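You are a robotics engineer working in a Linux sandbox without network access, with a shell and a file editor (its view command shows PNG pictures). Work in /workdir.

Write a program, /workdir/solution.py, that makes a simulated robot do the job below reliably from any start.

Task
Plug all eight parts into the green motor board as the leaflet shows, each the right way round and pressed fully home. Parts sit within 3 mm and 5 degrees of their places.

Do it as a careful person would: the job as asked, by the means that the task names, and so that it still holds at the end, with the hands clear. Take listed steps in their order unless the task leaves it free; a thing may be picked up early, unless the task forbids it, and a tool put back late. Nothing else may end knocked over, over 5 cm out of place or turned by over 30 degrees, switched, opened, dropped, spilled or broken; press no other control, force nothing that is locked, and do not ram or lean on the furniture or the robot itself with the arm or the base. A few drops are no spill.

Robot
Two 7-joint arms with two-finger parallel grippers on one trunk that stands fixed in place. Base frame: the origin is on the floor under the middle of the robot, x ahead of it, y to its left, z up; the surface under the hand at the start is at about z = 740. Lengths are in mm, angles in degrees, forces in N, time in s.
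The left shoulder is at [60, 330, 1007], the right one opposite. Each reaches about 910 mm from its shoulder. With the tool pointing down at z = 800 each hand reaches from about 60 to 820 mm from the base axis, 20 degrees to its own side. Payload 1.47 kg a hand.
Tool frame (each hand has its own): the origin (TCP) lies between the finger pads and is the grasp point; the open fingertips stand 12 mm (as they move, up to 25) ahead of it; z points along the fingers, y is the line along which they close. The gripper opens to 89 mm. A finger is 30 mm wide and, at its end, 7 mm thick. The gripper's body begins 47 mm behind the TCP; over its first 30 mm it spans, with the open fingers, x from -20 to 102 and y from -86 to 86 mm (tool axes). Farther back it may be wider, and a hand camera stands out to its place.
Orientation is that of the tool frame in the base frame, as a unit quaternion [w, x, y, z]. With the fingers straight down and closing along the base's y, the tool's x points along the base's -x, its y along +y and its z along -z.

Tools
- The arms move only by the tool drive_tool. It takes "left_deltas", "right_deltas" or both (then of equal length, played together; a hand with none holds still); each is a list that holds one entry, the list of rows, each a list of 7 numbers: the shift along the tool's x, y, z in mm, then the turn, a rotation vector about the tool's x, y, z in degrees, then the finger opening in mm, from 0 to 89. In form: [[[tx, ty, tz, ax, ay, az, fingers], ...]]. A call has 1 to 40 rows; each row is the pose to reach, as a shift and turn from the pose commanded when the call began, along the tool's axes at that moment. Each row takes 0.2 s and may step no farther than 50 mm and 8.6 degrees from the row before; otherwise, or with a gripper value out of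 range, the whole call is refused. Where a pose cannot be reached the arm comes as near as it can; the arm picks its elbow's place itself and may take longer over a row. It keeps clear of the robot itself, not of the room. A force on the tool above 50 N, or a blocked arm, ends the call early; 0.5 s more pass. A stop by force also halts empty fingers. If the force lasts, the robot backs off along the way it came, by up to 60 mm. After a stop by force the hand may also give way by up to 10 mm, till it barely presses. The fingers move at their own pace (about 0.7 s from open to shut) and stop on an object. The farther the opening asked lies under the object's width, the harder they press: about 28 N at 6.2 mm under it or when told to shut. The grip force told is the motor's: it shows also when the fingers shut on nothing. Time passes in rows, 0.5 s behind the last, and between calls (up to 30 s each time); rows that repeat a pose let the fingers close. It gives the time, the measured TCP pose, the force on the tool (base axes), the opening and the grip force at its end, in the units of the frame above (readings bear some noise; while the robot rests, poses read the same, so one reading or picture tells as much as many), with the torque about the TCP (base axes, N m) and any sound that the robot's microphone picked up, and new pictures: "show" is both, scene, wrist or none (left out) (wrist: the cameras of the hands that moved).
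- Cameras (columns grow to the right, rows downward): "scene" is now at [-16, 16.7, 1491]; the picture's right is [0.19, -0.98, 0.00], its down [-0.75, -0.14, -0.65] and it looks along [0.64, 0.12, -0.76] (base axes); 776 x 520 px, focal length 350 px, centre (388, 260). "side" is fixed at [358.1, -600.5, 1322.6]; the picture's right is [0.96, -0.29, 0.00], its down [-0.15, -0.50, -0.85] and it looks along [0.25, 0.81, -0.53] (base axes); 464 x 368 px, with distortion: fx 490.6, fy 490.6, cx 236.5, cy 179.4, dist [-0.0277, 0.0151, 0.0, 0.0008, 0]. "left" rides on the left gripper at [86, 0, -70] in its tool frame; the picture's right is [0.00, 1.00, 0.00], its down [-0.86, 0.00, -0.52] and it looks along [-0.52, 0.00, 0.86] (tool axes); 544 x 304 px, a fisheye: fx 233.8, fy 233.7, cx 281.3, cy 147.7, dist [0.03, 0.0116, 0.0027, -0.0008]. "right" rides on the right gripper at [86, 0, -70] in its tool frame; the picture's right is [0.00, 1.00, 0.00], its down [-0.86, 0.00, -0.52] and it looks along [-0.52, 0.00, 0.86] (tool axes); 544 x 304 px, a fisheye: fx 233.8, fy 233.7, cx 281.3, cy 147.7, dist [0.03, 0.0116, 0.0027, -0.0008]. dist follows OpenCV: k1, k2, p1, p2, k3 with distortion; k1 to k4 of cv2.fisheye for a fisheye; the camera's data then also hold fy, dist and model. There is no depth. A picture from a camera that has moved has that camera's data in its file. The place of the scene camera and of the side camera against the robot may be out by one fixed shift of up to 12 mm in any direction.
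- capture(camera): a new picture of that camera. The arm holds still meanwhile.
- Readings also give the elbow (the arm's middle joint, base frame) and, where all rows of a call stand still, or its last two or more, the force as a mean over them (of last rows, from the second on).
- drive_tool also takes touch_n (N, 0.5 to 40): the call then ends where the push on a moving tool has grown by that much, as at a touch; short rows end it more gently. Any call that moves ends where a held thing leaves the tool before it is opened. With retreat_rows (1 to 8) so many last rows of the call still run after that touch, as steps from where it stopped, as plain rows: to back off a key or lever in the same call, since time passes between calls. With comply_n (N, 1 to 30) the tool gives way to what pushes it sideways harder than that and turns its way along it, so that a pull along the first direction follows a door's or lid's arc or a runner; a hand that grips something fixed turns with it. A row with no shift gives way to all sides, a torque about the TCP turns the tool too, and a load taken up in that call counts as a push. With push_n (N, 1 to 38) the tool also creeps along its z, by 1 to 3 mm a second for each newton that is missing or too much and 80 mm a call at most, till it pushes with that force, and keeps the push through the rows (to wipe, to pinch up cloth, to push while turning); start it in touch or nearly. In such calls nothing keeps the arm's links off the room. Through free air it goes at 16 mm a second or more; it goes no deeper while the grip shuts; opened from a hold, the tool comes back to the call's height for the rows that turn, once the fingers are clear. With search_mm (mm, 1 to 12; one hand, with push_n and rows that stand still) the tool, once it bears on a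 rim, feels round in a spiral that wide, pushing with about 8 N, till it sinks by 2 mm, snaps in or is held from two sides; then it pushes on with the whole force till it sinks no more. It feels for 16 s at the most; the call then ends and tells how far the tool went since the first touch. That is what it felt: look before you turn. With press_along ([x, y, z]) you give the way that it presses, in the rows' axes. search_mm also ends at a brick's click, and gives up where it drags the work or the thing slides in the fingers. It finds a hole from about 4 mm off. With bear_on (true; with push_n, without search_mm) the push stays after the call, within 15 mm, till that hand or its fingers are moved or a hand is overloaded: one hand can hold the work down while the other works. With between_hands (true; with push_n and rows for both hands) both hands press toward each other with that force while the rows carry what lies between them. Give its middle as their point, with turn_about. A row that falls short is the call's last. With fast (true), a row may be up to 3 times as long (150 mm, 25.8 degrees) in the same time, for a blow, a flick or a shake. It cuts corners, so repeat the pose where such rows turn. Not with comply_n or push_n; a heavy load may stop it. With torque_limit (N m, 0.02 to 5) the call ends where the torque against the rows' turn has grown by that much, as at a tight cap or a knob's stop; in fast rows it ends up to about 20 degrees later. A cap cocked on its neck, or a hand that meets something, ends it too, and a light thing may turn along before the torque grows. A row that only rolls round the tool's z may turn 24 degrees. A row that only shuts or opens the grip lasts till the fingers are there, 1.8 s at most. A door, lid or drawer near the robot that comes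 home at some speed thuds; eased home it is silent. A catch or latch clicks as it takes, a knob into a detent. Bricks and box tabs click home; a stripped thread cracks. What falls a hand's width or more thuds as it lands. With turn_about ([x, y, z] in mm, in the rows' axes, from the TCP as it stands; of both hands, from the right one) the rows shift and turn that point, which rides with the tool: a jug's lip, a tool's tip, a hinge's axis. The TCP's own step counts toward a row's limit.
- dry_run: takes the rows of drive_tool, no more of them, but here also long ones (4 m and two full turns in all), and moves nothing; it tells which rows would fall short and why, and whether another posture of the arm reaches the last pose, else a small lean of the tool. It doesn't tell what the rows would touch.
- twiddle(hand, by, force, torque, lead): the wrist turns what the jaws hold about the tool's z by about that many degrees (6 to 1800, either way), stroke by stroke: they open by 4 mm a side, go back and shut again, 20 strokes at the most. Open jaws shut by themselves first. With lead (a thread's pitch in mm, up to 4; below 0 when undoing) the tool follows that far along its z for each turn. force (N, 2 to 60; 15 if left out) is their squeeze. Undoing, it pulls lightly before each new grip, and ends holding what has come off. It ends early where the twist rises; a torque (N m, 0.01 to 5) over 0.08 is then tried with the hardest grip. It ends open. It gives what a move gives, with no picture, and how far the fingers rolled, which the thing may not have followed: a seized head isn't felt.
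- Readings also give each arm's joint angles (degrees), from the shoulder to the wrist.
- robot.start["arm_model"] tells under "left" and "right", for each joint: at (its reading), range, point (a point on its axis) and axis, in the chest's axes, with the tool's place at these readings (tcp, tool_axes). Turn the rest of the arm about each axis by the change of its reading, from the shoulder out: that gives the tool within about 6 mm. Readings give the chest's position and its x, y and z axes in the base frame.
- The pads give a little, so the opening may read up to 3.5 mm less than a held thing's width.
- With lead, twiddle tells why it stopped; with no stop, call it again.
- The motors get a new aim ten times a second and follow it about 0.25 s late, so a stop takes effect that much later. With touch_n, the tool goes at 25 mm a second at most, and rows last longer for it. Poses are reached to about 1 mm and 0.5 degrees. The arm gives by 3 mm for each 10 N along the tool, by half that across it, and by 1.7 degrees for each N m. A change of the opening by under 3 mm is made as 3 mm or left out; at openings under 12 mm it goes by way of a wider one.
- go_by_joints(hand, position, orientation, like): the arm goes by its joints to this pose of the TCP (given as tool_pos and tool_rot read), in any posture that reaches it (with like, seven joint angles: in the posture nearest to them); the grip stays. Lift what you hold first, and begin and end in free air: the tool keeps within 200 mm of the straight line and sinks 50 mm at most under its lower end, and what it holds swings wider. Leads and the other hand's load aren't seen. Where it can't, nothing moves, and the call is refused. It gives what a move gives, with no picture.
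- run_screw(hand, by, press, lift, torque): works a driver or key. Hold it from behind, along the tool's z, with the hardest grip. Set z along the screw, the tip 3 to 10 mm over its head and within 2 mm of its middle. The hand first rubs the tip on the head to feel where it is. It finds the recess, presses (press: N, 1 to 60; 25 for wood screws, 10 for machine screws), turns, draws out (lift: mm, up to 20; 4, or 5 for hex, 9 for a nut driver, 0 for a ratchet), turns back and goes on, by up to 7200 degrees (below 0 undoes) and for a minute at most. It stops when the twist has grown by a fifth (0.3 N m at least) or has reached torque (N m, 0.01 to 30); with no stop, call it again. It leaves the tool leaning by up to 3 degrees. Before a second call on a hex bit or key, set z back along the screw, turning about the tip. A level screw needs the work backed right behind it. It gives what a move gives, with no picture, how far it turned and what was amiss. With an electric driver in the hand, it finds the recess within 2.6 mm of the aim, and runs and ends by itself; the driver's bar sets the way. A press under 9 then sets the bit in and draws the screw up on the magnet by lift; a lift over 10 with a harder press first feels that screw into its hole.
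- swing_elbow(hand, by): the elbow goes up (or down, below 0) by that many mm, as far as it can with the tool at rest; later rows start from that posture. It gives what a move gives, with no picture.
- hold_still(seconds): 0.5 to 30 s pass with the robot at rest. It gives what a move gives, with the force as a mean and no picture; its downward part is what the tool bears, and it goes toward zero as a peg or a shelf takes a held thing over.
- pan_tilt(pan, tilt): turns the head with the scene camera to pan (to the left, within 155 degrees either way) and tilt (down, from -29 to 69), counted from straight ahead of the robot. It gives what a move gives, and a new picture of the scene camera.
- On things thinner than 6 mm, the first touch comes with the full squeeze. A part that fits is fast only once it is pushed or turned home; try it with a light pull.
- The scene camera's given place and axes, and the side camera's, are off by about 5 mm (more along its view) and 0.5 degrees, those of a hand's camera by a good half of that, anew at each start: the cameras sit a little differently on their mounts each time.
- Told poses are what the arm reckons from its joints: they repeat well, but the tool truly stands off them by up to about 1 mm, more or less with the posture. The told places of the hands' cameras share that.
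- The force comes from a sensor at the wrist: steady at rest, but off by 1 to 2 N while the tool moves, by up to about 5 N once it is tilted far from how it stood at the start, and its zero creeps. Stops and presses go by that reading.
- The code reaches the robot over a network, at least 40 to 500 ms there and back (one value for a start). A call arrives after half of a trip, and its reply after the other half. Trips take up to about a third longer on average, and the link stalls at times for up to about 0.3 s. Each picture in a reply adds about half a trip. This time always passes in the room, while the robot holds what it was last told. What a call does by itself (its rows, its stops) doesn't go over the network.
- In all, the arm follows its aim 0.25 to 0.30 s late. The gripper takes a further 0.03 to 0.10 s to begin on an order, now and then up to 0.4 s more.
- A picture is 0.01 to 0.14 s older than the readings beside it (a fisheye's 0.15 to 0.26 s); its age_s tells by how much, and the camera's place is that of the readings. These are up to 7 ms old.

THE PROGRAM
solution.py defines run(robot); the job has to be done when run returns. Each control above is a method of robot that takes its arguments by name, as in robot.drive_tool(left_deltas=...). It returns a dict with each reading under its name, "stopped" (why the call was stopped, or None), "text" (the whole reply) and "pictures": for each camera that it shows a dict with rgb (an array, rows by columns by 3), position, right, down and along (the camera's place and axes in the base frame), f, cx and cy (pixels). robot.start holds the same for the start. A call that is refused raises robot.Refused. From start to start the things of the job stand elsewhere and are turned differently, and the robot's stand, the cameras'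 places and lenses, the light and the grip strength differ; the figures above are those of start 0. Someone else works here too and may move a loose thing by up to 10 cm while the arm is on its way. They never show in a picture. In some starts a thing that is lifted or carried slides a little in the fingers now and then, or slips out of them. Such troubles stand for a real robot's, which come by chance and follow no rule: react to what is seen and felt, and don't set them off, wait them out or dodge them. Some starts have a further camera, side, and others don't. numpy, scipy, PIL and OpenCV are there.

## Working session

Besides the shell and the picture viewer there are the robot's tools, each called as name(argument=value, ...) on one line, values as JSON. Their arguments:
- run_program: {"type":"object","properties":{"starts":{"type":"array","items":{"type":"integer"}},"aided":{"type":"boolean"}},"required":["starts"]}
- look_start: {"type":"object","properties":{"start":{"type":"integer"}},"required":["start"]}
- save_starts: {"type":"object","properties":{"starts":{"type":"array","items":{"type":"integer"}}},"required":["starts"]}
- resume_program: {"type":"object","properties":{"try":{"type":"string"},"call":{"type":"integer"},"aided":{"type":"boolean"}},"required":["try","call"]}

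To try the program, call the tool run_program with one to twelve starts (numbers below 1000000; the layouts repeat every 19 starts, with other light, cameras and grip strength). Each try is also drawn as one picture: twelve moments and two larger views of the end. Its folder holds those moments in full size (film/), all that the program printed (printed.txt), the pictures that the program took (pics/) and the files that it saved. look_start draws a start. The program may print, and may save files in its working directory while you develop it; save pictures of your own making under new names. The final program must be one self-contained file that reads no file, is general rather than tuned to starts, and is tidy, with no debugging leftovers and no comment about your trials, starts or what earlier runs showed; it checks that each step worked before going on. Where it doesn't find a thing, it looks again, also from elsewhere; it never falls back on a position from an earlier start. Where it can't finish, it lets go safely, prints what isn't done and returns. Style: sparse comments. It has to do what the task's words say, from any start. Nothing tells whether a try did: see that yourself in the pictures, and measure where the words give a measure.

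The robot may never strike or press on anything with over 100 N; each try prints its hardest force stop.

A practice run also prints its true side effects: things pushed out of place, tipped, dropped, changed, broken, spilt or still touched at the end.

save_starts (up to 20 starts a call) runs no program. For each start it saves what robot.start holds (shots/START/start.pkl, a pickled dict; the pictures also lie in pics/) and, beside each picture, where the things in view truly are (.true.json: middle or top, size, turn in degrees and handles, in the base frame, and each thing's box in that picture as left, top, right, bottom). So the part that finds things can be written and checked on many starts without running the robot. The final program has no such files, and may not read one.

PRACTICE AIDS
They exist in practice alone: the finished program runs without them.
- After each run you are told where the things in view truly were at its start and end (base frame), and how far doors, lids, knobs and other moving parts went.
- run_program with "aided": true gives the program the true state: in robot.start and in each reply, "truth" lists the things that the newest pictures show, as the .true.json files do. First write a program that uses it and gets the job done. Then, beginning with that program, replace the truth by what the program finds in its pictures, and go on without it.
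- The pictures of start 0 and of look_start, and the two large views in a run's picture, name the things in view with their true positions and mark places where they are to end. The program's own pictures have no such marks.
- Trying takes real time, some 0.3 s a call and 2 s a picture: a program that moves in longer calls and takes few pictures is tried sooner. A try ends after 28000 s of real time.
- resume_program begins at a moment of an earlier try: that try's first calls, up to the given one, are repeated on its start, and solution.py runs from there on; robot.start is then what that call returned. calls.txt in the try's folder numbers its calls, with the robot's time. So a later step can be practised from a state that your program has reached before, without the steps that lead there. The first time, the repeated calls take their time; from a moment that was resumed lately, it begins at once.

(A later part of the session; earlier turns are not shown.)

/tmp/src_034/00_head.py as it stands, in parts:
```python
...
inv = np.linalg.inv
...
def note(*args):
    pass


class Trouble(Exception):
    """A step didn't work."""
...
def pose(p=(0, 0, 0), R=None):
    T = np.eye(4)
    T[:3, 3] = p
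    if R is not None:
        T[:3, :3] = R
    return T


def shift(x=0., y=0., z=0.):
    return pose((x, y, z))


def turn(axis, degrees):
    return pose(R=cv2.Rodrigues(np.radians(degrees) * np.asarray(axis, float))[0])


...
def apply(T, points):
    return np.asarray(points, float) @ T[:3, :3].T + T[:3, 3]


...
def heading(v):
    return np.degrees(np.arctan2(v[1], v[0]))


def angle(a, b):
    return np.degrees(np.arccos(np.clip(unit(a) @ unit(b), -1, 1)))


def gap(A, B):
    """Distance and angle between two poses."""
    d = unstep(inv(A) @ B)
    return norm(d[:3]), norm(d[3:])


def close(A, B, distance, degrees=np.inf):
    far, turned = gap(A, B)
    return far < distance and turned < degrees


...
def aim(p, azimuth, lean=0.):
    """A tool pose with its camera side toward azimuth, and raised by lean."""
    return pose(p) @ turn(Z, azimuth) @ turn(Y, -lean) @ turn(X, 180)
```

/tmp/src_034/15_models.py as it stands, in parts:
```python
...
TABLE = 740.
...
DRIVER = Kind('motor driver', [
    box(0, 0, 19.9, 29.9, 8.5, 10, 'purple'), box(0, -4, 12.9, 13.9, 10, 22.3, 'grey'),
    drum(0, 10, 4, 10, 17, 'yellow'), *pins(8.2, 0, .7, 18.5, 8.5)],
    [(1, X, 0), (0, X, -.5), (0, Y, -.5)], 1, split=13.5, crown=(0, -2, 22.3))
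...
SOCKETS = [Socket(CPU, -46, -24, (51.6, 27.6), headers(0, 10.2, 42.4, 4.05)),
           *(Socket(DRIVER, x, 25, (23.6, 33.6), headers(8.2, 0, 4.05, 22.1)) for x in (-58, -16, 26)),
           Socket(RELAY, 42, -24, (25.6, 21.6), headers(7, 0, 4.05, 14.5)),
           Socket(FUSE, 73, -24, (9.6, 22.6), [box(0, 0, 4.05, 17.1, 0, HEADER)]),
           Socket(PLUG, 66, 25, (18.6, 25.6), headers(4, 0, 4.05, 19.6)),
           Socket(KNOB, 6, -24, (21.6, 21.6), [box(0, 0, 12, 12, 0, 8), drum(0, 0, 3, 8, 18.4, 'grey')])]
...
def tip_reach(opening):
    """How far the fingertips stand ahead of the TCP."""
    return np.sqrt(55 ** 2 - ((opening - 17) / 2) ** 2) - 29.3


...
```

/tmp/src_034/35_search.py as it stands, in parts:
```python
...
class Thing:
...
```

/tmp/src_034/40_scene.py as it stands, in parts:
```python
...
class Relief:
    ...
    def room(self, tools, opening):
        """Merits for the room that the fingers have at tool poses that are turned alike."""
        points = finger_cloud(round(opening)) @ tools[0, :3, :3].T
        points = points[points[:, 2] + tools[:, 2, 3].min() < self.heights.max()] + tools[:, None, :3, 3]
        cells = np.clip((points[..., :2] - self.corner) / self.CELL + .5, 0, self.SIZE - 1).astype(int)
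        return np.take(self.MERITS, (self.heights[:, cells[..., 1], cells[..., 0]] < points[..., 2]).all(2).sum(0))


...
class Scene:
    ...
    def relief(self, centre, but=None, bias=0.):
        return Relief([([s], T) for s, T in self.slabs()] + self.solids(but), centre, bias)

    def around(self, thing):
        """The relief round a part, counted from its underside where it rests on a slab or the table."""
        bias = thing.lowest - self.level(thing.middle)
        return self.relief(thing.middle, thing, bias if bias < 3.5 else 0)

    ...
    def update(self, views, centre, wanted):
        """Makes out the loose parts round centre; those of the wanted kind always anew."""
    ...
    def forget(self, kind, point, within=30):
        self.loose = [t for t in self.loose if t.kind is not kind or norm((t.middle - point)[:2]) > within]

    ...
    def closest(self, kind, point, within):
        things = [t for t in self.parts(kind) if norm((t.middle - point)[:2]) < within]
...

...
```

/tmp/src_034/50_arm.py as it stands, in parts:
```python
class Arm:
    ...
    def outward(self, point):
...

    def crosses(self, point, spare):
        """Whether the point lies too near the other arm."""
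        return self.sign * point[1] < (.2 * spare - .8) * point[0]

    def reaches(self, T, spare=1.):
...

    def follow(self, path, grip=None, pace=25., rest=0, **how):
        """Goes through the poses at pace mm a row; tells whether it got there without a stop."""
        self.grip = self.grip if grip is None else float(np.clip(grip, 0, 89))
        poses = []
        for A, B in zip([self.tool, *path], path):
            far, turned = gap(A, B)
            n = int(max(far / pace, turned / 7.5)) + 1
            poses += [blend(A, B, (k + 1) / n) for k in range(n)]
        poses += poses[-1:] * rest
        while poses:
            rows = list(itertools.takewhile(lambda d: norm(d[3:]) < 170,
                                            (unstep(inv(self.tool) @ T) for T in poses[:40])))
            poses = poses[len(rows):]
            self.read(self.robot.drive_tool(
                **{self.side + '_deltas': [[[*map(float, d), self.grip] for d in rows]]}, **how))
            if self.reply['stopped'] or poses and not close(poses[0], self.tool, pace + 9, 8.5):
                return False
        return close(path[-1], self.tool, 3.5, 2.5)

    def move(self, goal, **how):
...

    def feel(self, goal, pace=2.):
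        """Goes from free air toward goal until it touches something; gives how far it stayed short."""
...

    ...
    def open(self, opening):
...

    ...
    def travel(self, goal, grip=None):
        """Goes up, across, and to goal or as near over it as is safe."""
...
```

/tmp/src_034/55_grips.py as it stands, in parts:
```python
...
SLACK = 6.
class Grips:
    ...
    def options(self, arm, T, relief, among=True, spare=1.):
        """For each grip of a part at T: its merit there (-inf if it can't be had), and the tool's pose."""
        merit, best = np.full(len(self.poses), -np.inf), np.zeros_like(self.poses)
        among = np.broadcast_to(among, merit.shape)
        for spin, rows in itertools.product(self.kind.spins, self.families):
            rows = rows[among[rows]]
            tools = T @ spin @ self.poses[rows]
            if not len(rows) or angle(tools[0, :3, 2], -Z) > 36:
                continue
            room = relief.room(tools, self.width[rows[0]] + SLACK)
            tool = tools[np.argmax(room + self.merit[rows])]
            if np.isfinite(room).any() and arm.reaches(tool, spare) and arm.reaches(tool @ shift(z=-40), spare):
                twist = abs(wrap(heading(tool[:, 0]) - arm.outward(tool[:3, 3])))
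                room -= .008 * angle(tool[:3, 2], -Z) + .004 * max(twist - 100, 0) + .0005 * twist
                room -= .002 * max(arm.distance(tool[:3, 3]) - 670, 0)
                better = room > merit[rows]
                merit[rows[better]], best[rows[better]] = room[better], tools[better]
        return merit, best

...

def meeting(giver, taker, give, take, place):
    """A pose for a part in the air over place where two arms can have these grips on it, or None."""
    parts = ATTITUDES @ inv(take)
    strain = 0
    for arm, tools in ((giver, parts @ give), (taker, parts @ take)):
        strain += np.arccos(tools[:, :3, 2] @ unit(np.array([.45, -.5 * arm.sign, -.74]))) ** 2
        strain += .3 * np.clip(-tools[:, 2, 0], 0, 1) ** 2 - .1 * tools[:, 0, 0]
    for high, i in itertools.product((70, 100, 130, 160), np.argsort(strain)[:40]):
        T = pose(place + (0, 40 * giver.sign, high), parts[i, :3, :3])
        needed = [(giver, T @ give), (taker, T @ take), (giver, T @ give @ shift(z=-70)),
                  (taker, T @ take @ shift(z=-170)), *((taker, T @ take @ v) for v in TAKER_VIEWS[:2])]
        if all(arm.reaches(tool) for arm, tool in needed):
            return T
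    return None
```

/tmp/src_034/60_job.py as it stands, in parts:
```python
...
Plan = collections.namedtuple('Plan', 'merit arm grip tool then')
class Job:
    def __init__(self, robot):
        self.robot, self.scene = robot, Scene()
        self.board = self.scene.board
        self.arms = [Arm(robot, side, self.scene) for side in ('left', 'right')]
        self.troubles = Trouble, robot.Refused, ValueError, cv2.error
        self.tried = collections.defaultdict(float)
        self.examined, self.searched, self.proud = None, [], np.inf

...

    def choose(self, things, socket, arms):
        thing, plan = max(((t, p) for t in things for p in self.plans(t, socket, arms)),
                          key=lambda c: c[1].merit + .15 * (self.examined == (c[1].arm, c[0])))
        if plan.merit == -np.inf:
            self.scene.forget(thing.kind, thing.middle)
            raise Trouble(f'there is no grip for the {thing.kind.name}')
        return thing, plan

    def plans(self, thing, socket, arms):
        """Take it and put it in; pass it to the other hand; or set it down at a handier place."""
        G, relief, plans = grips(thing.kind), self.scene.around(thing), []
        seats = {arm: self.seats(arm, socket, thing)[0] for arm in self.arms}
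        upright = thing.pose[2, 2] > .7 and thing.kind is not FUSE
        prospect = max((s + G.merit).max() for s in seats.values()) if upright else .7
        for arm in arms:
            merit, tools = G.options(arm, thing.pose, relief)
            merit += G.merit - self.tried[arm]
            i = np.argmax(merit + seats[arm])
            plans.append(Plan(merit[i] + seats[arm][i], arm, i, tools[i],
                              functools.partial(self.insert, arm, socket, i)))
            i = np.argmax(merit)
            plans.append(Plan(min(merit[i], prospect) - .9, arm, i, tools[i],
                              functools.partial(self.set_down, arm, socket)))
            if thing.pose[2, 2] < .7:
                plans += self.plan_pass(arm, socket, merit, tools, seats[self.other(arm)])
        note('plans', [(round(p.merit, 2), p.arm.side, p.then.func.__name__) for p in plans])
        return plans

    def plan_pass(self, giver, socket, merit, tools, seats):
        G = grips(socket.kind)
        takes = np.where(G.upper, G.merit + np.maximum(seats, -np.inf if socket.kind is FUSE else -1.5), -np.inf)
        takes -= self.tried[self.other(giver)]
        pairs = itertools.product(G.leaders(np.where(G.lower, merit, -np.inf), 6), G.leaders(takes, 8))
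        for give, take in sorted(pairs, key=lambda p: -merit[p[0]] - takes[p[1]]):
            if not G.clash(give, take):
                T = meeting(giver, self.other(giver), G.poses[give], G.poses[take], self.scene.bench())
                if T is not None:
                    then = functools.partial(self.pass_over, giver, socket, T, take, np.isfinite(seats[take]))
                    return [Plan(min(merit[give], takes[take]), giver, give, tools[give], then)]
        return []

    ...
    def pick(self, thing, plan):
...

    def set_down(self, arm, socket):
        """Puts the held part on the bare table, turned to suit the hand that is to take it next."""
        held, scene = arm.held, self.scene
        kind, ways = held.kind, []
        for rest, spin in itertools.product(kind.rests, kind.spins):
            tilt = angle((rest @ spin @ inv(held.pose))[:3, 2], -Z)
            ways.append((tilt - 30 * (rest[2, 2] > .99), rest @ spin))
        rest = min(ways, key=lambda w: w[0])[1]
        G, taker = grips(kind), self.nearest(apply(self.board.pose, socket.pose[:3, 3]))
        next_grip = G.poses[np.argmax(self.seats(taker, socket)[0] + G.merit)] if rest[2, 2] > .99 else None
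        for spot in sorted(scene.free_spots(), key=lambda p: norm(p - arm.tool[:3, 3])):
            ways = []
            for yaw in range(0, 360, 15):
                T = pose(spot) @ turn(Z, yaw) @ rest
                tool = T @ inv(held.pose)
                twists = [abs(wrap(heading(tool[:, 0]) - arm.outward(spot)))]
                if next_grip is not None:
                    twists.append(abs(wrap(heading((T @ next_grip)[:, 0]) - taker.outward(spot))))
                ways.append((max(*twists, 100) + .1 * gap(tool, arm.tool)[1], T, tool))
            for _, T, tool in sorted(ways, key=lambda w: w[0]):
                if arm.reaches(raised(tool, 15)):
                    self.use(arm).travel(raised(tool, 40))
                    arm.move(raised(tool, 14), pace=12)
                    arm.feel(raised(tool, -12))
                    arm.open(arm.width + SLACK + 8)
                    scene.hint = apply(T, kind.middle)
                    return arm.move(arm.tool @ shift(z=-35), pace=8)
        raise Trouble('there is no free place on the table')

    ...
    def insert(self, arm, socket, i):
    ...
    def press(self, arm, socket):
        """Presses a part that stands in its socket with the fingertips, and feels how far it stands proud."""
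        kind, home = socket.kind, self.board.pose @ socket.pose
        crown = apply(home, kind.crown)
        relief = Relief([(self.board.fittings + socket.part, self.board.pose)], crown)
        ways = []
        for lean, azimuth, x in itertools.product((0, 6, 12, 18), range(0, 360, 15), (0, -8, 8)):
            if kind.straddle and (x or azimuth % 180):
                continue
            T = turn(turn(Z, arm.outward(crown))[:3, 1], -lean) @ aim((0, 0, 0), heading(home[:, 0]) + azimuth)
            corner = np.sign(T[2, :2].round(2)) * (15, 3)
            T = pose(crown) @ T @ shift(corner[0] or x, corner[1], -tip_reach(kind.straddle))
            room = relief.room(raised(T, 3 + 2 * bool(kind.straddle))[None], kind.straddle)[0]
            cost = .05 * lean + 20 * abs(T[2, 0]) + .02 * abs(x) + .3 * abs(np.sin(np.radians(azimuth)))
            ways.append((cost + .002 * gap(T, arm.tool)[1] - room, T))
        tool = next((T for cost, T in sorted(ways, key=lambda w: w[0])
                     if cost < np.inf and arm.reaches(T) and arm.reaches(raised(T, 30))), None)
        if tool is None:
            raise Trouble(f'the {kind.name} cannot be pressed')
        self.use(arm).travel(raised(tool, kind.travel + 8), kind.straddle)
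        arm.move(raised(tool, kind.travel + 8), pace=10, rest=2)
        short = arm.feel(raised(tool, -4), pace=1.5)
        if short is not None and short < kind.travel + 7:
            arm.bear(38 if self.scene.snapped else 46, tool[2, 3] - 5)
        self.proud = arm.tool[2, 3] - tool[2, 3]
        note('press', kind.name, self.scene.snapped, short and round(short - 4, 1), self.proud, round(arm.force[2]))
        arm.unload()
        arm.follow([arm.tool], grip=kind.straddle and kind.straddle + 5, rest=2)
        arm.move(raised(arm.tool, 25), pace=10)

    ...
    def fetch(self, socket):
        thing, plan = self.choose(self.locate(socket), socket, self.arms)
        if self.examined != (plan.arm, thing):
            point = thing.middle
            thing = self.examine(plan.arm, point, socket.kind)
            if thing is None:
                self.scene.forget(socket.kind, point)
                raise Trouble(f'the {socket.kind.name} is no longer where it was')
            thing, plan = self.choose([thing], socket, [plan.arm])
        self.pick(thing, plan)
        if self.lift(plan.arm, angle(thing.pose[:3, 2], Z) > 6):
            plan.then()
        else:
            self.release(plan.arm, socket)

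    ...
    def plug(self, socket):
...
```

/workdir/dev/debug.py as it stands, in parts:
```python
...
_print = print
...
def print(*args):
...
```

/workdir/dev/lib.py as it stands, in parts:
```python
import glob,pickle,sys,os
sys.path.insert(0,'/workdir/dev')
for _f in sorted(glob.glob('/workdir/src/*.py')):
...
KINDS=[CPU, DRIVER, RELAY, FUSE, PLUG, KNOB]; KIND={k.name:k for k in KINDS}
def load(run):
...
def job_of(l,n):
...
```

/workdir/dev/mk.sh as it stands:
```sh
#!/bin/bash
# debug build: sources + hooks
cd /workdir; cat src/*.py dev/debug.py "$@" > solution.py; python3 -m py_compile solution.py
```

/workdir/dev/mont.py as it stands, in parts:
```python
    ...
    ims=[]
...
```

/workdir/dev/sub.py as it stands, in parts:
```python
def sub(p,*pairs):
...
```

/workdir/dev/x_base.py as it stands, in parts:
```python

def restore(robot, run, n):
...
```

```bash
cd /workdir; export OMP_NUM_THREADS=1 OPENBLAS_NUM_THREADS=1; cat > dev/t2.py <<'E'
import sys; sys.path.insert(0,'/workdir/dev')
from sub import sub
sub('50_arm.py',
("""    def crosses(self, point, spare):""",
"""    def leaning(self, point, lean, azimuth):
        \"\"\"A tool pose at point whose fingers lean outward.\"\"\"
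        return pose(point) @ turn(turn(Z, self.outward(point))[:3, 1], -lean) @ aim((0, 0, 0), azimuth)

    def crosses(self, point, spare):"""),
("""    def follow(self, path, grip=None""",
"""    def enters(self, T, spare=1.):
        return self.reaches(T, spare) and self.reaches(T @ shift(z=-40), spare)

    def follow(self, path, grip=None"""))
sub('55_grips.py',
("arm.reaches(tool, spare) and arm.reaches(tool @ shift(z=-40), spare)","arm.enters(tool, spare)"),
("""def meeting(""",
'''def rough_grip(arm, thing, relief, tried):
    """The merit and the tool's pose for closing on a part regardless of its faces."""
    points, ways = apply(thing.pose, thing.kind.cloud), []
    for lean, azimuth in itertools.product((0, 15, 30, 40), range(0, 360, 15)):
        T = arm.leaning(thing.middle, lean, azimuth)
        x, y, z = apply(inv(T), points).T
        opening, strain = np.ptp(y) + SLACK, .02 * np.ptp(y) + .3 * sum(close(T, t, 50, 25) for t in tried)
        for aside, depth in itertools.product((0, -8, 8), range(-2, 11, 2)):
            tool = T @ shift(aside, (y.min() + y.max()) / 2, depth - tip_reach(opening))
            between = (np.abs(x - aside) < 14) & (z < depth - 1)
            if between.mean() > .2:
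                ways.append((between.mean() - .1 * (np.ptp(y) - np.ptp(y[between])) - strain
                             + relief.room(tool[None], opening)[0], tool))
    return next((w for w in sorted(ways, key=first, reverse=True) if w[0] > -np.inf and arm.enters(w[1], .6)),
                (-np.inf, None))


def meeting('''))
sub('60_job.py',
("""        self.tried = collections.defaultdict(float)
""","""        self.tried, self.snatches = collections.defaultdict(float), []
"""),
("""            i = np.argmax(merit)
            plans.append(Plan(min(merit[i], prospect) - .9, arm, i, tools[i],
                              functools.partial(self.set_down, arm, socket)))
""","""            i, set_down = np.argmax(merit), functools.partial(self.set_down, arm, socket)
            plans.append(Plan(min(merit[i], prospect) - .9, arm, i, tools[i], set_down))
            if merit[i] == -np.inf:
                rough, tool = rough_grip(arm, thing, relief, self.snatches)
                plans.append(Plan(rough - 5, arm, None, tool, set_down))
"""),
("""    def set_down(self, arm, socket):""",
'''    def snatch(self, thing, plan):
        """Closes the fingers on a part that offers no proper grip."""
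        arm, held = plan.arm, Thing(thing.kind, inv(plan.tool) @ thing.pose)
        self.snatches.append(plan.tool)
        self.scene.loose.remove(thing)
        self.scene.hint = thing.middle
        arm.travel(plan.tool @ shift(z=-40), np.ptp(apply(held.pose, held.kind.cloud)[:, 1]) + SLACK)
        arm.move(plan.tool @ shift(z=-22), pace=10)
        arm.feel(plan.tool, pace=2.5)
        arm.follow([arm.tool], grip=0, rest=6)
        note('snatch', arm.opening, gap(arm.tool, plan.tool))
        arm.held, arm.width = held, arm.opening

    def set_down(self, arm, socket):'''),
("""            T = turn(turn(Z, arm.outward(crown))[:3, 1], -lean) @ aim((0, 0, 0), heading(home[:, 0]) + azimuth)
""","""            T = arm.leaning(crown, lean, heading(home[:, 0]) + azimuth)
"""),
("""            T = pose(crown) @ T @ shift(corner[0]""","""            T = T @ shift(corner[0]"""),
("""        self.pick(thing, plan)
""","""        (self.snatch if plan.grip is None else self.pick)(thing, plan)
"""))
E
python3 dev/t2.py; cat > dev/t.py <<'E'
import sys,time; sys.path.insert(0,'/workdir/dev')
from lib import *
l=load('034_start78')
job=job_of(l,55); sc=job.scene
views=[l[n] for n in (52,53,54)]
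sc.update(views,np.array([710,195,748.]),DRIVER)
t=sc.closest(DRIVER,np.array([710,195,748.]),70)
t0=time.time()
for p in job.plans(t,SOCKETS[3],job.arms):
    print(p.merit,p.arm.side,p.grip)
    if p.grip is None and p.tool is not None: print(p.tool, heading(p.tool[:,0]), angle(p.tool[:3,2],-Z))
print(time.time()-t0)
# how near the leaflet, for all kinds and rests
for kind in KINDS:
  for r,rest in enumerate(kind.rests):
    out=[]
    for y in (-150,60,195,330):
      for yaw in (0,50,90,140):
        T=pose((0,y,TABLE))@turn(Z,yaw)@rest
        T=shift(x=726-apply(T,kind.cloud)[:,0].max())@T
        th=Thing(kind,T); rel=sc.around(th)
        best=max((p for p in job.plans(th,[s for s in SOCKETS if s.kind is kind][-1],job.arms)),key=lambda p:p.merit)
        out.append('-' if best.merit==-np.inf else 'r' if best.grip is None else 'g')
    print(kind.name,r,''.join(out),flush=True)
E
timeout 550 python3 dev/t.py
```

```text
-inf left 0
-inf left 0
-4.891950977653604 left None
[[ -0.97  -0.26  -0.   701.73]
 [ -0.26   0.97   0.   195.52]
 [  0.     0.    -1.   764.86]
 [  0.     0.     0.     1.  ]] -165.00000000000003 0.00011459347208369784
-inf right 0
-inf right 0
-5.319505992954689 right None
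[[  0.6    0.7    0.39 704.33]
 [  0.62  -0.72   0.31 194.18]
 [  0.5    0.05  -0.87 771.63]
 [  0.     0.     0.     1.  ]] 45.93451651415182 30.000000000198483
7.325138092041016
processor module 0 ggrgggggggrgggrg
processor module 1 ggrggrrgggrgggrg
processor module 2 ggrgggrgggrgggrg
processor module 3 rrrrrrgrrrrrrrrr
processor module 4 rgggrgggrgggrggg
processor module 5 grrggrrgggrggrrg
motor driver 0 rrrrgggrrrrrrrrr
motor driver 1 rrgrrrgrrrrrrrgr
motor driver 2 rggrrggrrggrrggr
motor driver 3 rrgrrrggrgggrrgr
motor driver 4 grrrgrrrgrrrgrrr
motor driver 5 rrrrrrrrrrrrrrrr
motor driver 6 rrgrrrgrrrr-rrgr
motor driver 7 rrrrrrrrrrrrrrrr
motor driver 8 rrrrrrrrrrrrrrrr
motor driver 9 rggrrggrrggrrggr
motor driver 10 rrgrgrgrrrgrrrgr
relay 0 grrrgrgrgrgrgrrr
relay 1 rrrrrrgrrrgrrrrr
```

```bash
cd /workdir; export OMP_NUM_THREADS=1 OPENBLAS_NUM_THREADS=1; diff -r /tmp/src_034 src | head -120; pgrep -af dev/t.py
cat > dev/x_rough.py <<'E'

def _work(self):
    job = restore(self.robot, '034_start78', 55)
    self.__dict__.update(job.__dict__)
    self.scene.hint = np.array([700., 190, 750])
    _print(self.plug(SOCKETS[3]))
Job.work = _work
E
dev/mk.sh dev/x_base.py dev/x_rough.py
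```

```text
diff -r /tmp/src_034/50_arm.py src/50_arm.py
33a34,37
>     def leaning(self, point, lean, azimuth):
>         """A tool pose at point whose fingers lean outward."""
>         return pose(point) @ turn(turn(Z, self.outward(point))[:3, 1], -lean) @ aim((0, 0, 0), azimuth)
> 
41a46,48
> 
>     def enters(self, T, spare=1.):
>         return self.reaches(T, spare) and self.reaches(T @ shift(z=-40), spare)
diff -r /tmp/src_034/55_grips.py src/55_grips.py
61c61
<             if np.isfinite(room).any() and arm.reaches(tool, spare) and arm.reaches(tool @ shift(z=-40), spare):
---
>             if np.isfinite(room).any() and arm.enters(tool, spare):
95a96,112
> 
> 
> def rough_grip(arm, thing, relief, tried):
>     """The merit and the tool's pose for closing on a part regardless of its faces."""
>     points, ways = apply(thing.pose, thing.kind.cloud), []
>     for lean, azimuth in itertools.product((0, 15, 30, 40), range(0, 360, 15)):
>         T = arm.leaning(thing.middle, lean, azimuth)
>         x, y, z = apply(inv(T), points).T
>         opening, strain = np.ptp(y) + SLACK, .02 * np.ptp(y) + .3 * sum(close(T, t, 50, 25) for t in tried)
>         for aside, depth in itertools.product((0, -8, 8), range(-2, 11, 2)):
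>             tool = T @ shift(aside, (y.min() + y.max()) / 2, depth - tip_reach(opening))
>             between = (np.abs(x - aside) < 14) & (z < depth - 1)
>             if between.mean() > .2:
>                 ways.append((between.mean() - .1 * (np.ptp(y) - np.ptp(y[between])) - strain
>                              + relief.room(tool[None], opening)[0], tool))
>     return next((w for w in sorted(ways, key=first, reverse=True) if w[0] > -np.inf and arm.enters(w[1], .6)),
>                 (-np.inf, None))
diff -r /tmp/src_034/60_job.py src/60_job.py
16c16
<         self.tried = collections.defaultdict(float)
---
>         self.tried, self.snatches = collections.defaultdict(float), []
178,180c178,182
<             i = np.argmax(merit)
<             plans.append(Plan(min(merit[i], prospect) - .9, arm, i, tools[i],
<                               functools.partial(self.set_down, arm, socket)))
---
>             i, set_down = np.argmax(merit), functools.partial(self.set_down, arm, socket)
>             plans.append(Plan(min(merit[i], prospect) - .9, arm, i, tools[i], set_down))
>             if merit[i] == -np.inf:
>                 rough, tool = rough_grip(arm, thing, relief, self.snatches)
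>                 plans.append(Plan(rough - 5, arm, None, tool, set_down))
236a239,251
>     def snatch(self, thing, plan):
>         """Closes the fingers on a part that offers no proper grip."""
>         arm, held = plan.arm, Thing(thing.kind, inv(plan.tool) @ thing.pose)
>         self.snatches.append(plan.tool)
>         self.scene.loose.remove(thing)
>         self.scene.hint = thing.middle
>         arm.travel(plan.tool @ shift(z=-40), np.ptp(apply(held.pose, held.kind.cloud)[:, 1]) + SLACK)
>         arm.move(plan.tool @ shift(z=-22), pace=10)
>         arm.feel(plan.tool, pace=2.5)
>         arm.follow([arm.tool], grip=0, rest=6)
>         note('snatch', arm.opening, gap(arm.tool, plan.tool))
>         arm.held, arm.width = held, arm.opening
> 
398c413
<             T = turn(turn(Z, arm.outward(crown))[:3, 1], -lean) @ aim((0, 0, 0), heading(home[:, 0]) + azimuth)
---
>             T = arm.leaning(crown, lean, heading(home[:, 0]) + azimuth)
400c415
<             T = pose(crown) @ T @ shift(corner[0] or x, corner[1], -tip_reach(kind.straddle))
---
>             T = T @ shift(corner[0] or x, corner[1], -tip_reach(kind.straddle))
430c445
<         self.pick(thing, plan)
---
>         (self.snatch if plan.grip is None else self.pick)(thing, plan)
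```

```bash
cd /workdir; export OMP_NUM_THREADS=1 OPENBLAS_NUM_THREADS=1; cat > dev/t2.py <<'E'
import sys; sys.path.insert(0,'/workdir/dev')
from sub import sub
sub('55_grips.py',
(("def rough_grip(","def meeting("),
'''def rough_grip(arm, thing, relief, tried):
    """The merit and the tool's pose for closing on a part regardless of its faces."""
    points, best = apply(thing.pose, thing.kind.cloud), (-np.inf, None)
    for lean, azimuth in itertools.product((0, 15, 30, 40), range(0, 360, 15)):
        T = arm.leaning(thing.middle, lean, azimuth)
        x, y, z = apply(inv(T), points).T
        opening, tools, merits = np.ptp(y) + SLACK, [], []
        for aside, depth in itertools.product((0, -8, 8), range(-2, 11, 2)):
            tools.append(T @ shift(aside, (y.min() + y.max()) / 2, depth - tip_reach(opening)))
            between = (np.abs(x - aside) < 14) & (z < depth - 1)
            merits.append(between.mean() + .1 * np.ptp(y[between]) if between.mean() > .2 else -np.inf)
        merits += relief.room(np.array(tools), opening) - .12 * opening - .3 * sum(close(T, t, 50, 25) for t in tried)
        if merits.max() > best[0] and arm.enters(tools[merits.argmax()], .6):
            best = merits.max(), tools[merits.argmax()]
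    return best


'''))
sub('60_job.py',
("""            i, set_down = np.argmax(merit), functools.partial(self.set_down, arm, socket)
            plans.append(Plan(min(merit[i], prospect) - .9, arm, i, tools[i], set_down))
            if merit[i] == -np.inf:
                rough, tool = rough_grip(arm, thing, relief, self.snatches)
                plans.append(Plan(rough - 5, arm, None, tool, set_down))
""","""            i = np.argmax(merit)
            plans.append(Plan(min(merit[i], prospect) - .9, arm, i, tools[i],
                              functools.partial(self.set_down, arm, socket)))
"""),
(("    def choose(","    def plans("),
'''    def choose(self, things, socket, arms):
        for plans in (self.plans, self.rough_plans):
            thing, plan = max(((t, p) for t in things for p in plans(t, socket, arms)),
                              key=lambda c: c[1].merit + .15 * (self.examined == (c[1].arm, c[0])))
            if plan.merit > -np.inf:
                return thing, plan
        self.scene.forget(thing.kind, thing.middle)
        raise Trouble(f'there is no grip for the {thing.kind.name}')

'''),
("    def plan_pass(",
'''    def rough_plans(self, thing, socket, arms):
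        """Get it out of an awkward place with any grip, and set it down in the open."""
        for arm in arms:
            merit, tool = rough_grip(arm, thing, self.scene.around(thing), self.snatches)
            yield Plan(merit, arm, None, tool, functools.partial(self.set_down, arm, socket))

    def plan_pass('''))
E
python3 dev/t2.py; cat > dev/t.py <<'E'
import sys,time; sys.path.insert(0,'/workdir/dev')
from lib import *
l=load('034_start78')
job=job_of(l,55); sc=job.scene
views=[l[n] for n in (52,53,54)]
sc.update(views,np.array([710,195,748.]),DRIVER)
t=sc.closest(DRIVER,np.array([710,195,748.]),70)
t0=time.time()
for p in job.rough_plans(t,SOCKETS[3],job.arms):
    print(p.merit,p.arm.side,p.tool[:3,3], heading(p.tool[:,0]), angle(p.tool[:3,2],-Z))
print(time.time()-t0)
E
timeout 200 python3 dev/t.py && dev/mk.sh dev/x_base.py dev/x_rough.py
```

```text
-0.965001898162043 left [703.99 193.25 773.16] -32.59313392803348 30.000000000198483
-1.039505992954688 right [704.33 194.18 771.63] 45.93451651415182 30.000000000198483
0.7170102596282959
```

resume_program(try="034_start78", call=256, aided=true)

```text
start 78: the program ran to its end; ended at 869 s after 159 calls; force stops 0; side effects: none; picture: runs/035_start78/film.png
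truly, at the start (base frame, mm): motor board middle [587.0, 228.0, 759.0], turned -132.0 degrees; processor module middle [549.0, 17.0, 762.0], turned -93.0 degrees; motor driver middle [656.0, 24.0, 763.0], turned -93.0 degrees; motor driver middle [639.0, -44.0, 763.0], turned -7.0 degrees; motor driver middle [650.0, -86.0, 763.0], turned -93.0 degrees; relay middle [603.0, 27.0, 767.0], turned -93.0 degrees; fuse middle [586.0, -51.0, 754.0], turned -91.0 degrees; terminal plug middle [597.0, -83.0, 762.0], turned -93.0 degrees; speed knob middle [545.0, -67.0, 760.0], turned -93.0 degrees; module board middle [595.0, -28.0, 749.0], turned -93.0 degrees; controller leaflet middle [826.0, 255.0, 873.0], turned -94.0 degrees
truly, at the end (base frame, mm): motor board middle [587.0, 228.0, 759.0], turned -132.0 degrees; processor module middle [600.0, 279.0, 770.0], turned -132.0 degrees; motor driver middle [616.0, 223.0, 771.0], turned -132.0 degrees; motor driver middle [644.0, 255.0, 771.0], turned -132.0 degrees; motor driver middle [588.0, 192.0, 771.0], turned -132.0 degrees; relay middle [526.0, 2.0, 761.0], turned -111.0 degrees; fuse middle [586.0, -51.0, 754.0], turned -91.0 degrees; terminal plug middle [597.0, -83.0, 762.0], turned -93.0 degrees; speed knob middle [545.0, -67.0, 760.0], turned -93.0 degrees
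seat motor driver False 26
Trying again: the motor driver does not go into its socket.
True
Not plugged in: relay, fuse, terminal plug, speed knob.
filled 4 calls 159 pics 29 cpu 48
```

```bash
cd /workdir; grep -v "bear" runs/035_start78/notes.txt | cut -c1-200; grep -n "relay" runs/034_start78/notes.txt | head -5
```

```text
  6   3 examine left motor driver ([710.4 194.4 748.2] 105.76 0.59)
  6   3 plans ((-inf left insert) (-inf left set_down) (-inf right insert) (-inf right set_down))
 10   3 snatch 29.90 (0.38 0.47)
 11   3 lift [-0.3  0.2 -0.1]
 24   6 examine left motor driver ([419.4 140.  747.8] 105.53 0.65)
 24   6 plans ((-inf left insert) (-0.20 left set_down) (0.40 left pass_over) (-inf right insert) (-0.20 right set_down) (0.73 right pass_over))
 31   9 examine right motor driver ([419.5 140.5 748.1] 105.69 0.67)
 31   9 plans ((-inf right insert) (-0.20 right set_down) (0.73 right pass_over))
 33  10 pick [-0.  -0.1 -0.1 -0.4 -0.5 -0. ] 0.82 0.48
 37  10 grasp 29.90 29.90 None [ 0.2  0.3  0.1 -0.3 -0.1  0.2]
 38  11     true-in-hand [-0.8 -0.6 -0.5] tilt 105 105
 38  11 hold [-0.4  0.2] 0.65 78 free [-1.6  0.2  0.  -0.4 -7.9 -0.1] 0.77 29.90
 39  11 lift [-0.1  0.  -0.4]
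 46  12     true-in-hand [ 1.2 -0.1 -1.1] tilt 60 60
 46  12 hold [ 0. -0.] 0.75 90 free [-0.2 -0.1  0.   0.9 -1.3 -0.1] 0.77 29.90
 52  15 pass [ 1.8  0.1 -0.8  0.1 -2.2  3.6] 0.76 398
 56  15 grasp 12.90 13.30 None [-0.3  0.5  0.6  0.1  0.   0.4]
 61  15 jump right [ 370. -470.  940.] [-147.   38.  130.  143.  -31.   68.    3.]
 63  16     true-in-hand [ 0.5  0.1 -0.6] tilt 60 56
 63  16 hold [-0.4  0.3] 0.58 80 free [-0.2  0.2  0.   0.8  2.1 -0. ] 0.61 13.30
 65  17     true-in-hand [ 0.6 -0.2 -0.2] tilt 5 0
 65  17 hold [ 0.2 -0.1] 0.59 82 free [-0.4 -0.7 -0.   3.8 -2.4  0.2] 0.65 13.30
 67  18     true-in-hand [ 0.2 -0.2 -0.2] tilt 5 0
 67  18 hold [-0.2 -0.1] 0.72 98 free [ 0.4 -0.3 -0.   2.1  2.2 -0. ] 0.73 13.30
 69  18 touch [-0.4  0.2  1.3]
 77  18 seat motor driver False 26
 83  19     true-in-hand [ 1.9  0.1 -2.9] tilt 16 0
 83  19 hold [-0.6 -0.1] 0.48 65 free [ -1.2  -0.2   0.    2.6 -15.8  -0.1] 0.47 12.90
 83  19 foot [ 0.2 -3.4 -6.1]
 84  19 lift [0.1 0.  0. ]
 84  19 >>> Trying again: the motor driver does not go into its socket.
 85  19 lift [-0.3  0.  -0.3]
 98  22 examine left motor driver ([426.5 133.6 752.3] 0.21 0.57)
 98  22 plans ((1.80 left insert) (0.95 left set_down) (0.76 right insert) (1.03 right set_down))
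100  23 pick [ 0.1  0.2  0.6 -0.1 -0.1  0.8] 0.80 0.36
103  23 grasp 12.90 12.90 None [-0.3  0.1 -0.4 -0.1 -0.2 -0.1]
104  24     true-in-hand [-0.3  0.4 -0.4] tilt 0 0
104  24 hold [-0.1  0.1] 0.68 88 free [-0.3  0.9  0.  -6.  -1.6 -0.2] 0.74 12.90
105  24 lift [-0.1 -0.1 -0.1]
108  25     true-in-hand [-0.2 -0.3 -0.9] tilt 0 0
108  25 hold [-0.1  0.1] 0.62 66 free [ 0.1  0.9  0.  -6.6  1.  -0.1] 0.73 12.90
110  26     true-in-hand [-0.6 -0.1 -0.4] tilt 0 0
110  26 hold [-0.1  0.2] 0.61 80 free [-0.1  0.4 -0.  -3.2 -1.3 -0.1] 0.73 12.90
112  26 touch [-0.5  0.3  1.2]
120  26 SOUND heard: snap
125  26 seat motor driver True 43
144  26 press motor driver True 0.10 -0.54 36
157  29 misfit motor driver [ 0.  -0.1  0.6 -2.4 -0.6 -0.8] 0.68
158  29 jump left [370. 470. 940.] [  8. -28. -31. 144. -15.  61. -11.]
159  29 >>> Not plugged in: relay, fuse, terminal plug, speed knob.
213:422 105 >>> Not plugged in: motor driver, relay, fuse, terminal plug, speed knob.
```

View /workdir/runs/035_start78/film.png

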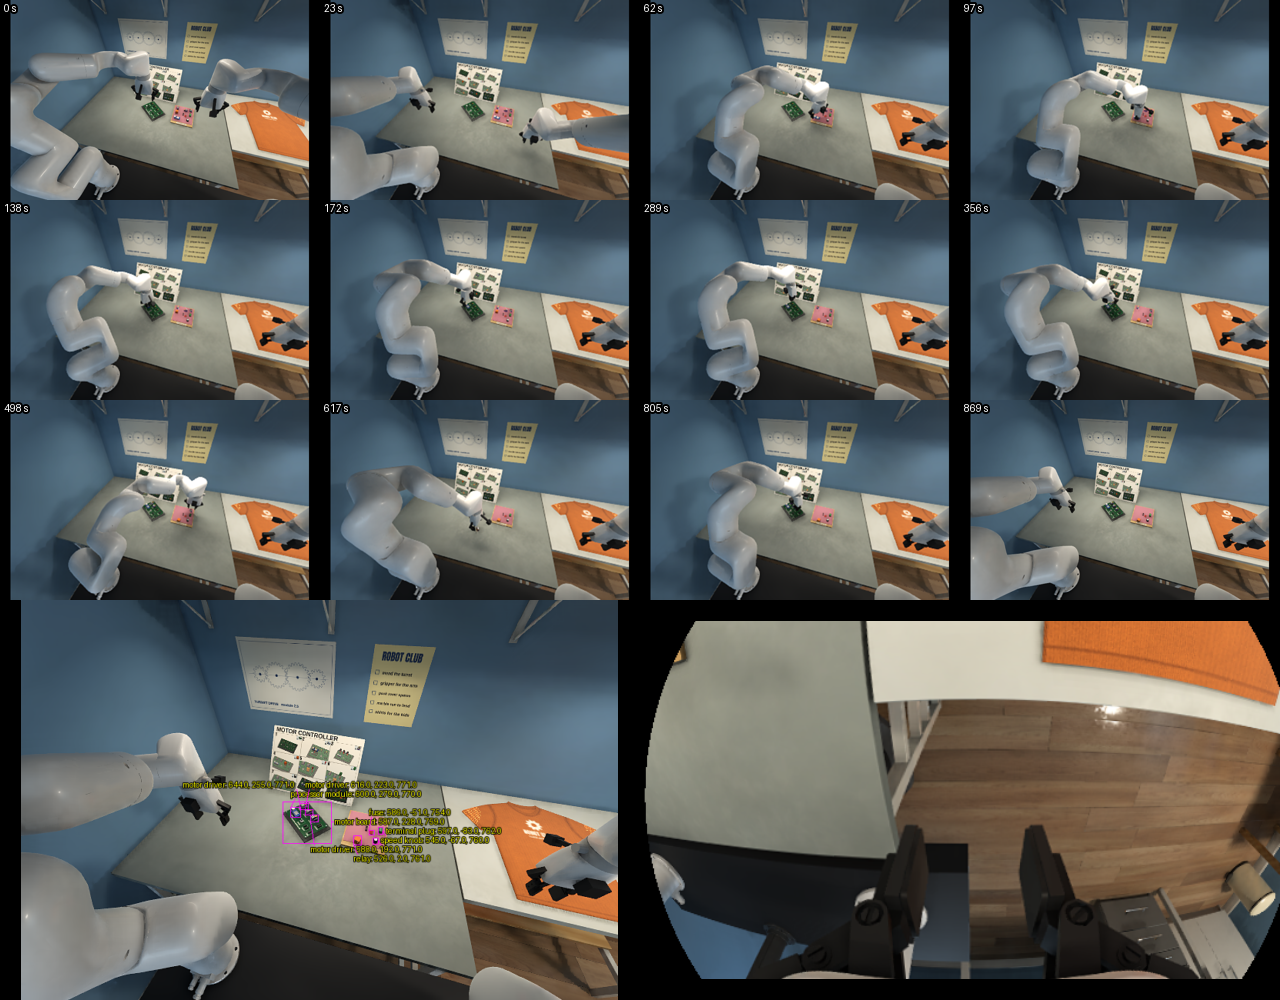

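```bash
cd /workdir; export OMP_NUM_THREADS=1 OPENBLAS_NUM_THREADS=1; cat > dev/t.py <<'E'
import sys,time; sys.path.insert(0,'/workdir/dev')
from lib import *
l=load('034_start78'); last=None
for n,e in enumerate(l.log[:56],1):
    t=[(x['centre'],x['tilt']) for x in e['truth'] or [] if x['name']=='relay']
    if t and t!=last: print(n,e['call'],e['tool'][:3,3],t); last=t
E
python3 dev/t.py; sed -n 149,160p runs/034_start78/notes.txt | cut -c1-160; grep -E "^(23[5-9]|24[0-2]) " runs/034_start78/moves.txt | cut -c1-420
```

```text
1 3 [389.6 201.  805.1] [([603.0, 27.0, 767.0], 0)]
23 98 [630.6 -52.  817.2] [([526.0, 2.0, 761.0], 90)]
224  42 plans ((1.39 left insert) (0.85 left set_down) (0.67 right insert) (0.95 right set_down))
230  45 examine left motor driver ([648.6 -85.7 764.2] 0.13 0.67)
230  45 plans ((1.39 left insert) (0.85 left set_down))
232  46 pick [-0.2  0.   0.4 -0.  -0.3 -0.7] 0.78 0.55
236  46 grasp 12.90 12.90 None [-0.2  0.8  0.3  0.3  0.3  0. ]
237  47     true-in-hand [ 0.6 -0.1 -1.6] tilt 0 1
237  47 hold [-0. -0.] 0.55 75 free [-0.1 -0.1  0.   0.9 -1.7 -0.1] 0.57 12.90
238  47 lift [ 0.1  0.1 -0.5]
240  47 STOP stopped in row 8 (left hand): the held thing left the tool; the commanded pose is now the measured one
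240  47 >>> Trying again: the motor driver slipped out.
248  50 examine left motor driver None
256  54 examine left motor driver ([710.3 194.6 747.8] 105.54 0.55)
235 l {'pace': 0.6, 'touch_n': 3.0} want [-0.1 -0.3 -1.1 -0.3 -0.1 -0.1] off [ 0.2 -0.6 -0.5 -0.4 -0.3 -0. ] F [0.1 0.  0.2] q [ 17  61  35  64 -42  58  52] open 18.7 | 
236 l {'grip': 0, 'rest': 3} want [ 0.  0.  0. -0. -0. -0.] off [-0.  -0.2  0.2  0.1 -0.   0. ] F [0.2 0.  0.2] q [ 17  61  34  64 -42  58  52] open 12.9 | 
237 l {'rest': 1, 'show': 'wrist'} want [ 0.  0.  0. -0. -0.  0.] off [ 0.  0.  0. -0. -0.  0.] F [0.1 0.3 0.2] q [ 17  61  34  64 -42  58  52] open 12.9 | 
238 l {'pace': 1.5, 'rest': 1} want [ 1.6  0.1 -8.9 -0.  -0.   0. ] off [-0.1  0.4  0.2 -0.  -0.   0. ] F [ 0.1  0.2 -0.4] q [ 17  60  35  63 -41  59  52] open 12.9 | 
239 l {'pace': 12} want [  6.7   0.3 -37.6  -0.   -0.    0. ] off [-0.4  0.3 -0.4 -0.  -0.   0. ] F [ 0.2 -0.1 -0.1] q [ 17  57  36  62 -39  62  51] open 12.9 | 
240 l {'pace': 35} want [ -74.5 -276.5  -14.8   -6.3   -0.2   38.3] off [ 62.9  48.   10.3   1.7  -0.3 -10.3] F [ 0.  -0.3  0. ] q [-24  35  51 109 -37  43  14] open 0.0 | 
241 l {'grip': 18.9, 'rest': 2} want [ 0.  0.  0.  0. -0. -0.] off [ 0.3 -0.2  0.2 -0.  -0.1  0.1] F [-0.2 -0.1  0.1] q [-24  35  51 109 -37  43  13] open 18.7 | 
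242 l {'pace': 12} want [  0.   0. -50.  -0.  -0.   0.] off [-1.  -0.1  0.   0.   0.  -0.1] F [-0.1 -0.2 -0.1] q [-29  29  56 109 -31  47  10] open 18.7 | 
```

```bash
cd /workdir; export OMP_NUM_THREADS=1 OPENBLAS_NUM_THREADS=1; grep -v bear runs/034_start78/notes.txt | sed -n 1,40p | cut -c1-170; cat > dev/t.py <<'E'
import sys,time; sys.path.insert(0,'/workdir/dev')
from lib import *
l=load('034_start78')
for n,e in enumerate(l.log[:26],1):
    print(n,e['call'],e['tool'][:3,3].round(),[(x['centre'],x['tilt']) for x in e['truth'] or [] if x['name']=='relay'])
E
python3 dev/t.py
```

```text
  0   0 jump left [390. 200. 895.] [  92.  -28.  -68.  120.  -27.   73. -145.]
  6   2 jump left [370. 470. 940.] [ 21. -17.   0. 147.   0.  50.  21.]
  7   2 jump right [ 390. -200.  895.] [  54.  -10.  -25.  119.   -4.   70. -149.]
 13   4 jump right [ 370. -470.  940.] [ 21. -17.   0. 147.   0.  50.  21.]
 28  10 examine left processor module ([549.5  22.1 762.8] 0.07 0.87)
 28  10 plans ((1.25 left insert) (0.42 left set_down) (-inf right insert) (0.42 right set_down))
 30  11 pick [-0.   0.8 -0.8 -0.4 -0.4 -0.3] 0.84 0.76
 33  11 grasp 23.80 24.10 None [ 0.2  0.   0.1 -0.1  0.1 -0.3]
 34  12     true-in-hand [ 0.3  0.2 -1.9] tilt 0 1
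 34  12 hold [-0.2 -0.2] 0.71 183 free [-0.3 -0.2  0.   0.2 -0.6  0.1] 0.70 24.10
 35  12 lift [ 0.3  0.  -0.4]
 38  13     true-in-hand [ 0.3  0.2 -1. ] tilt 1 0
 38  13 hold [-0.1  0.1] 0.59 152 free [ 0.1 -0.1 -0.   1.9 -1.9 -0.1] 0.61 24.10
 40  14     true-in-hand [-0.1  0.6 -1.6] tilt 1 0
 40  14 hold [-0.2  0.1] 0.60 153 free [ 0.  -0.1 -0.   2.1 -2.  -0.1] 0.65 24.10
 43  14 touch [-0.3  0.4  0.2]
 49  14 seat processor module False 25
 55  15     true-in-hand [ 0.1  1.  -1.3] tilt 1 0
 55  15 hold [-0.1  0.1] 0.67 172 free [ 0.   0.1 -0.   0.1 -2.   0.1] 0.69 24.10
 55  15 foot [-0.5 -0.2 -2.9]
 66  15 SOUND heard: snap
 72  15 press processor module True 4.60 0.08 47
 85  18 misfit processor module [ 0.1  0.  -0.3 -0.1 -0.1  0.2] 1.16
 85  18 >>> 1: the processor module is home.
 94  22 examine right motor driver ([649.1 -85.2 766.2] 0.07 0.60)
 94  22 plans ((1.35 left insert) (0.85 left set_down) (-inf right insert) (0.95 right set_down))
 94  22 plans ((1.86 left insert) (1.00 left set_down) (-inf right insert) (1.04 right set_down))
 95  22 jump right [ 370. -470.  940.] [-139.   45.  124.  142.  -38.   72.    9.]
102  25 examine left motor driver ([639.2 -45.3 765.2] 0.29 0.72)
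102  25 plans ((1.85 left insert) (1.00 left set_down))
105  26 pick [-0.2  0.7  0.8  0.4  0.1 -1.2] 0.82 0.58
108  26 grasp 12.90 12.90 None [ 0.6  0.1  0.2 -0.3 -0.1  0.1]
109  27     true-in-hand [-0.5  0.1 -0.4] tilt 0 0
109  27 hold [-0.1  0. ] 0.79 105 free [-0.2  0.  -0.   0.1 -1.5 -0. ] 0.80 12.90
110  27 lift [ 0.6  0.3 -0.4]
113  28     true-in-hand [-0.5 -0.3 -0.3] tilt 0 0
113  28 hold [-0.4  0.1] 0.52 69 free [ 0.4  0.8 -0.  -4.8  1.9 -0.2] 0.63 12.90
115  29     true-in-hand [-1.2 -0.3 -0.2] tilt 0 0
115  29 hold [-0.3  0.1] 0.66 88 free [ 0.4  0.7  0.  -4.6  3.  -0. ] 0.85 12.90
117  29 touch [0.  0.3 0.7]
1 3 [390. 201. 805.] [([603.0, 27.0, 767.0], 0)]
2 5 [390. 200. 805.] [([603.0, 27.0, 767.0], 0)]
3 10 [ 390. -200.  805.] [([603.0, 27.0, 767.0], 0)]
4 12 [ 390. -200.  805.] [([603.0, 27.0, 767.0], 0)]
5 16 [541. 190. 953.] [([603.0, 27.0, 767.0], 0)]
6 19 [562. -71. 955.] [([603.0, 27.0, 767.0], 0)]
7 21 [560. -71. 954.] [([603.0, 27.0, 767.0], 0)]
8 24 [542.  17. 812.] [([603.0, 27.0, 767.0], 0)]
9 26 [524.  39. 814.] [([603.0, 27.0, 767.0], 0)]
10 28 [553.  35. 813.] [([603.0, 27.0, 767.0], 0)]
11 30 [549.  16. 822.] [([603.0, 27.0, 767.0], 0)]
12 34 [549.  18. 782.] [([603.0, 27.0, 767.0], 0)]
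13 38 [600. 279. 828.] [([603.0, 27.0, 767.0], 0)]
14 40 [600. 278. 806.] [([603.0, 27.0, 767.0], 0)]
15 55 [600. 278. 793.] [([603.0, 27.0, 767.0], 0)]
16 81 [602. 293. 825.] [([603.0, 27.0, 767.0], 0)]
17 83 [576. 285. 818.] [([603.0, 27.0, 767.0], 0)]
18 85 [600. 271. 824.] [([603.0, 27.0, 767.0], 0)]
19 88 [561. -71. 953.] [([603.0, 27.0, 767.0], 0)]
20 90 [646. -75. 809.] [([603.0, 27.0, 767.0], 0)]
21 92 [627. -95. 814.] [([603.0, 27.0, 767.0], 0)]
22 94 [654. -94. 810.] [([603.0, 27.0, 767.0], 0)]
23 98 [631. -52. 817.] [([526.0, 2.0, 761.0], 90)]
24 100 [615. -28. 814.] [([526.0, 2.0, 761.0], 90)]
25 102 [643. -34. 820.] [([526.0, 2.0, 761.0], 90)]
26 105 [639. -44. 828.] [([526.0, 2.0, 761.0], 90)]
```

```bash
cd /workdir; dev/mk.sh; df -h /workdir | tail -1; du -sh runs
```

```text
/dev/vda        252G  5.0G   77G   7% /
3.4G	runs
```

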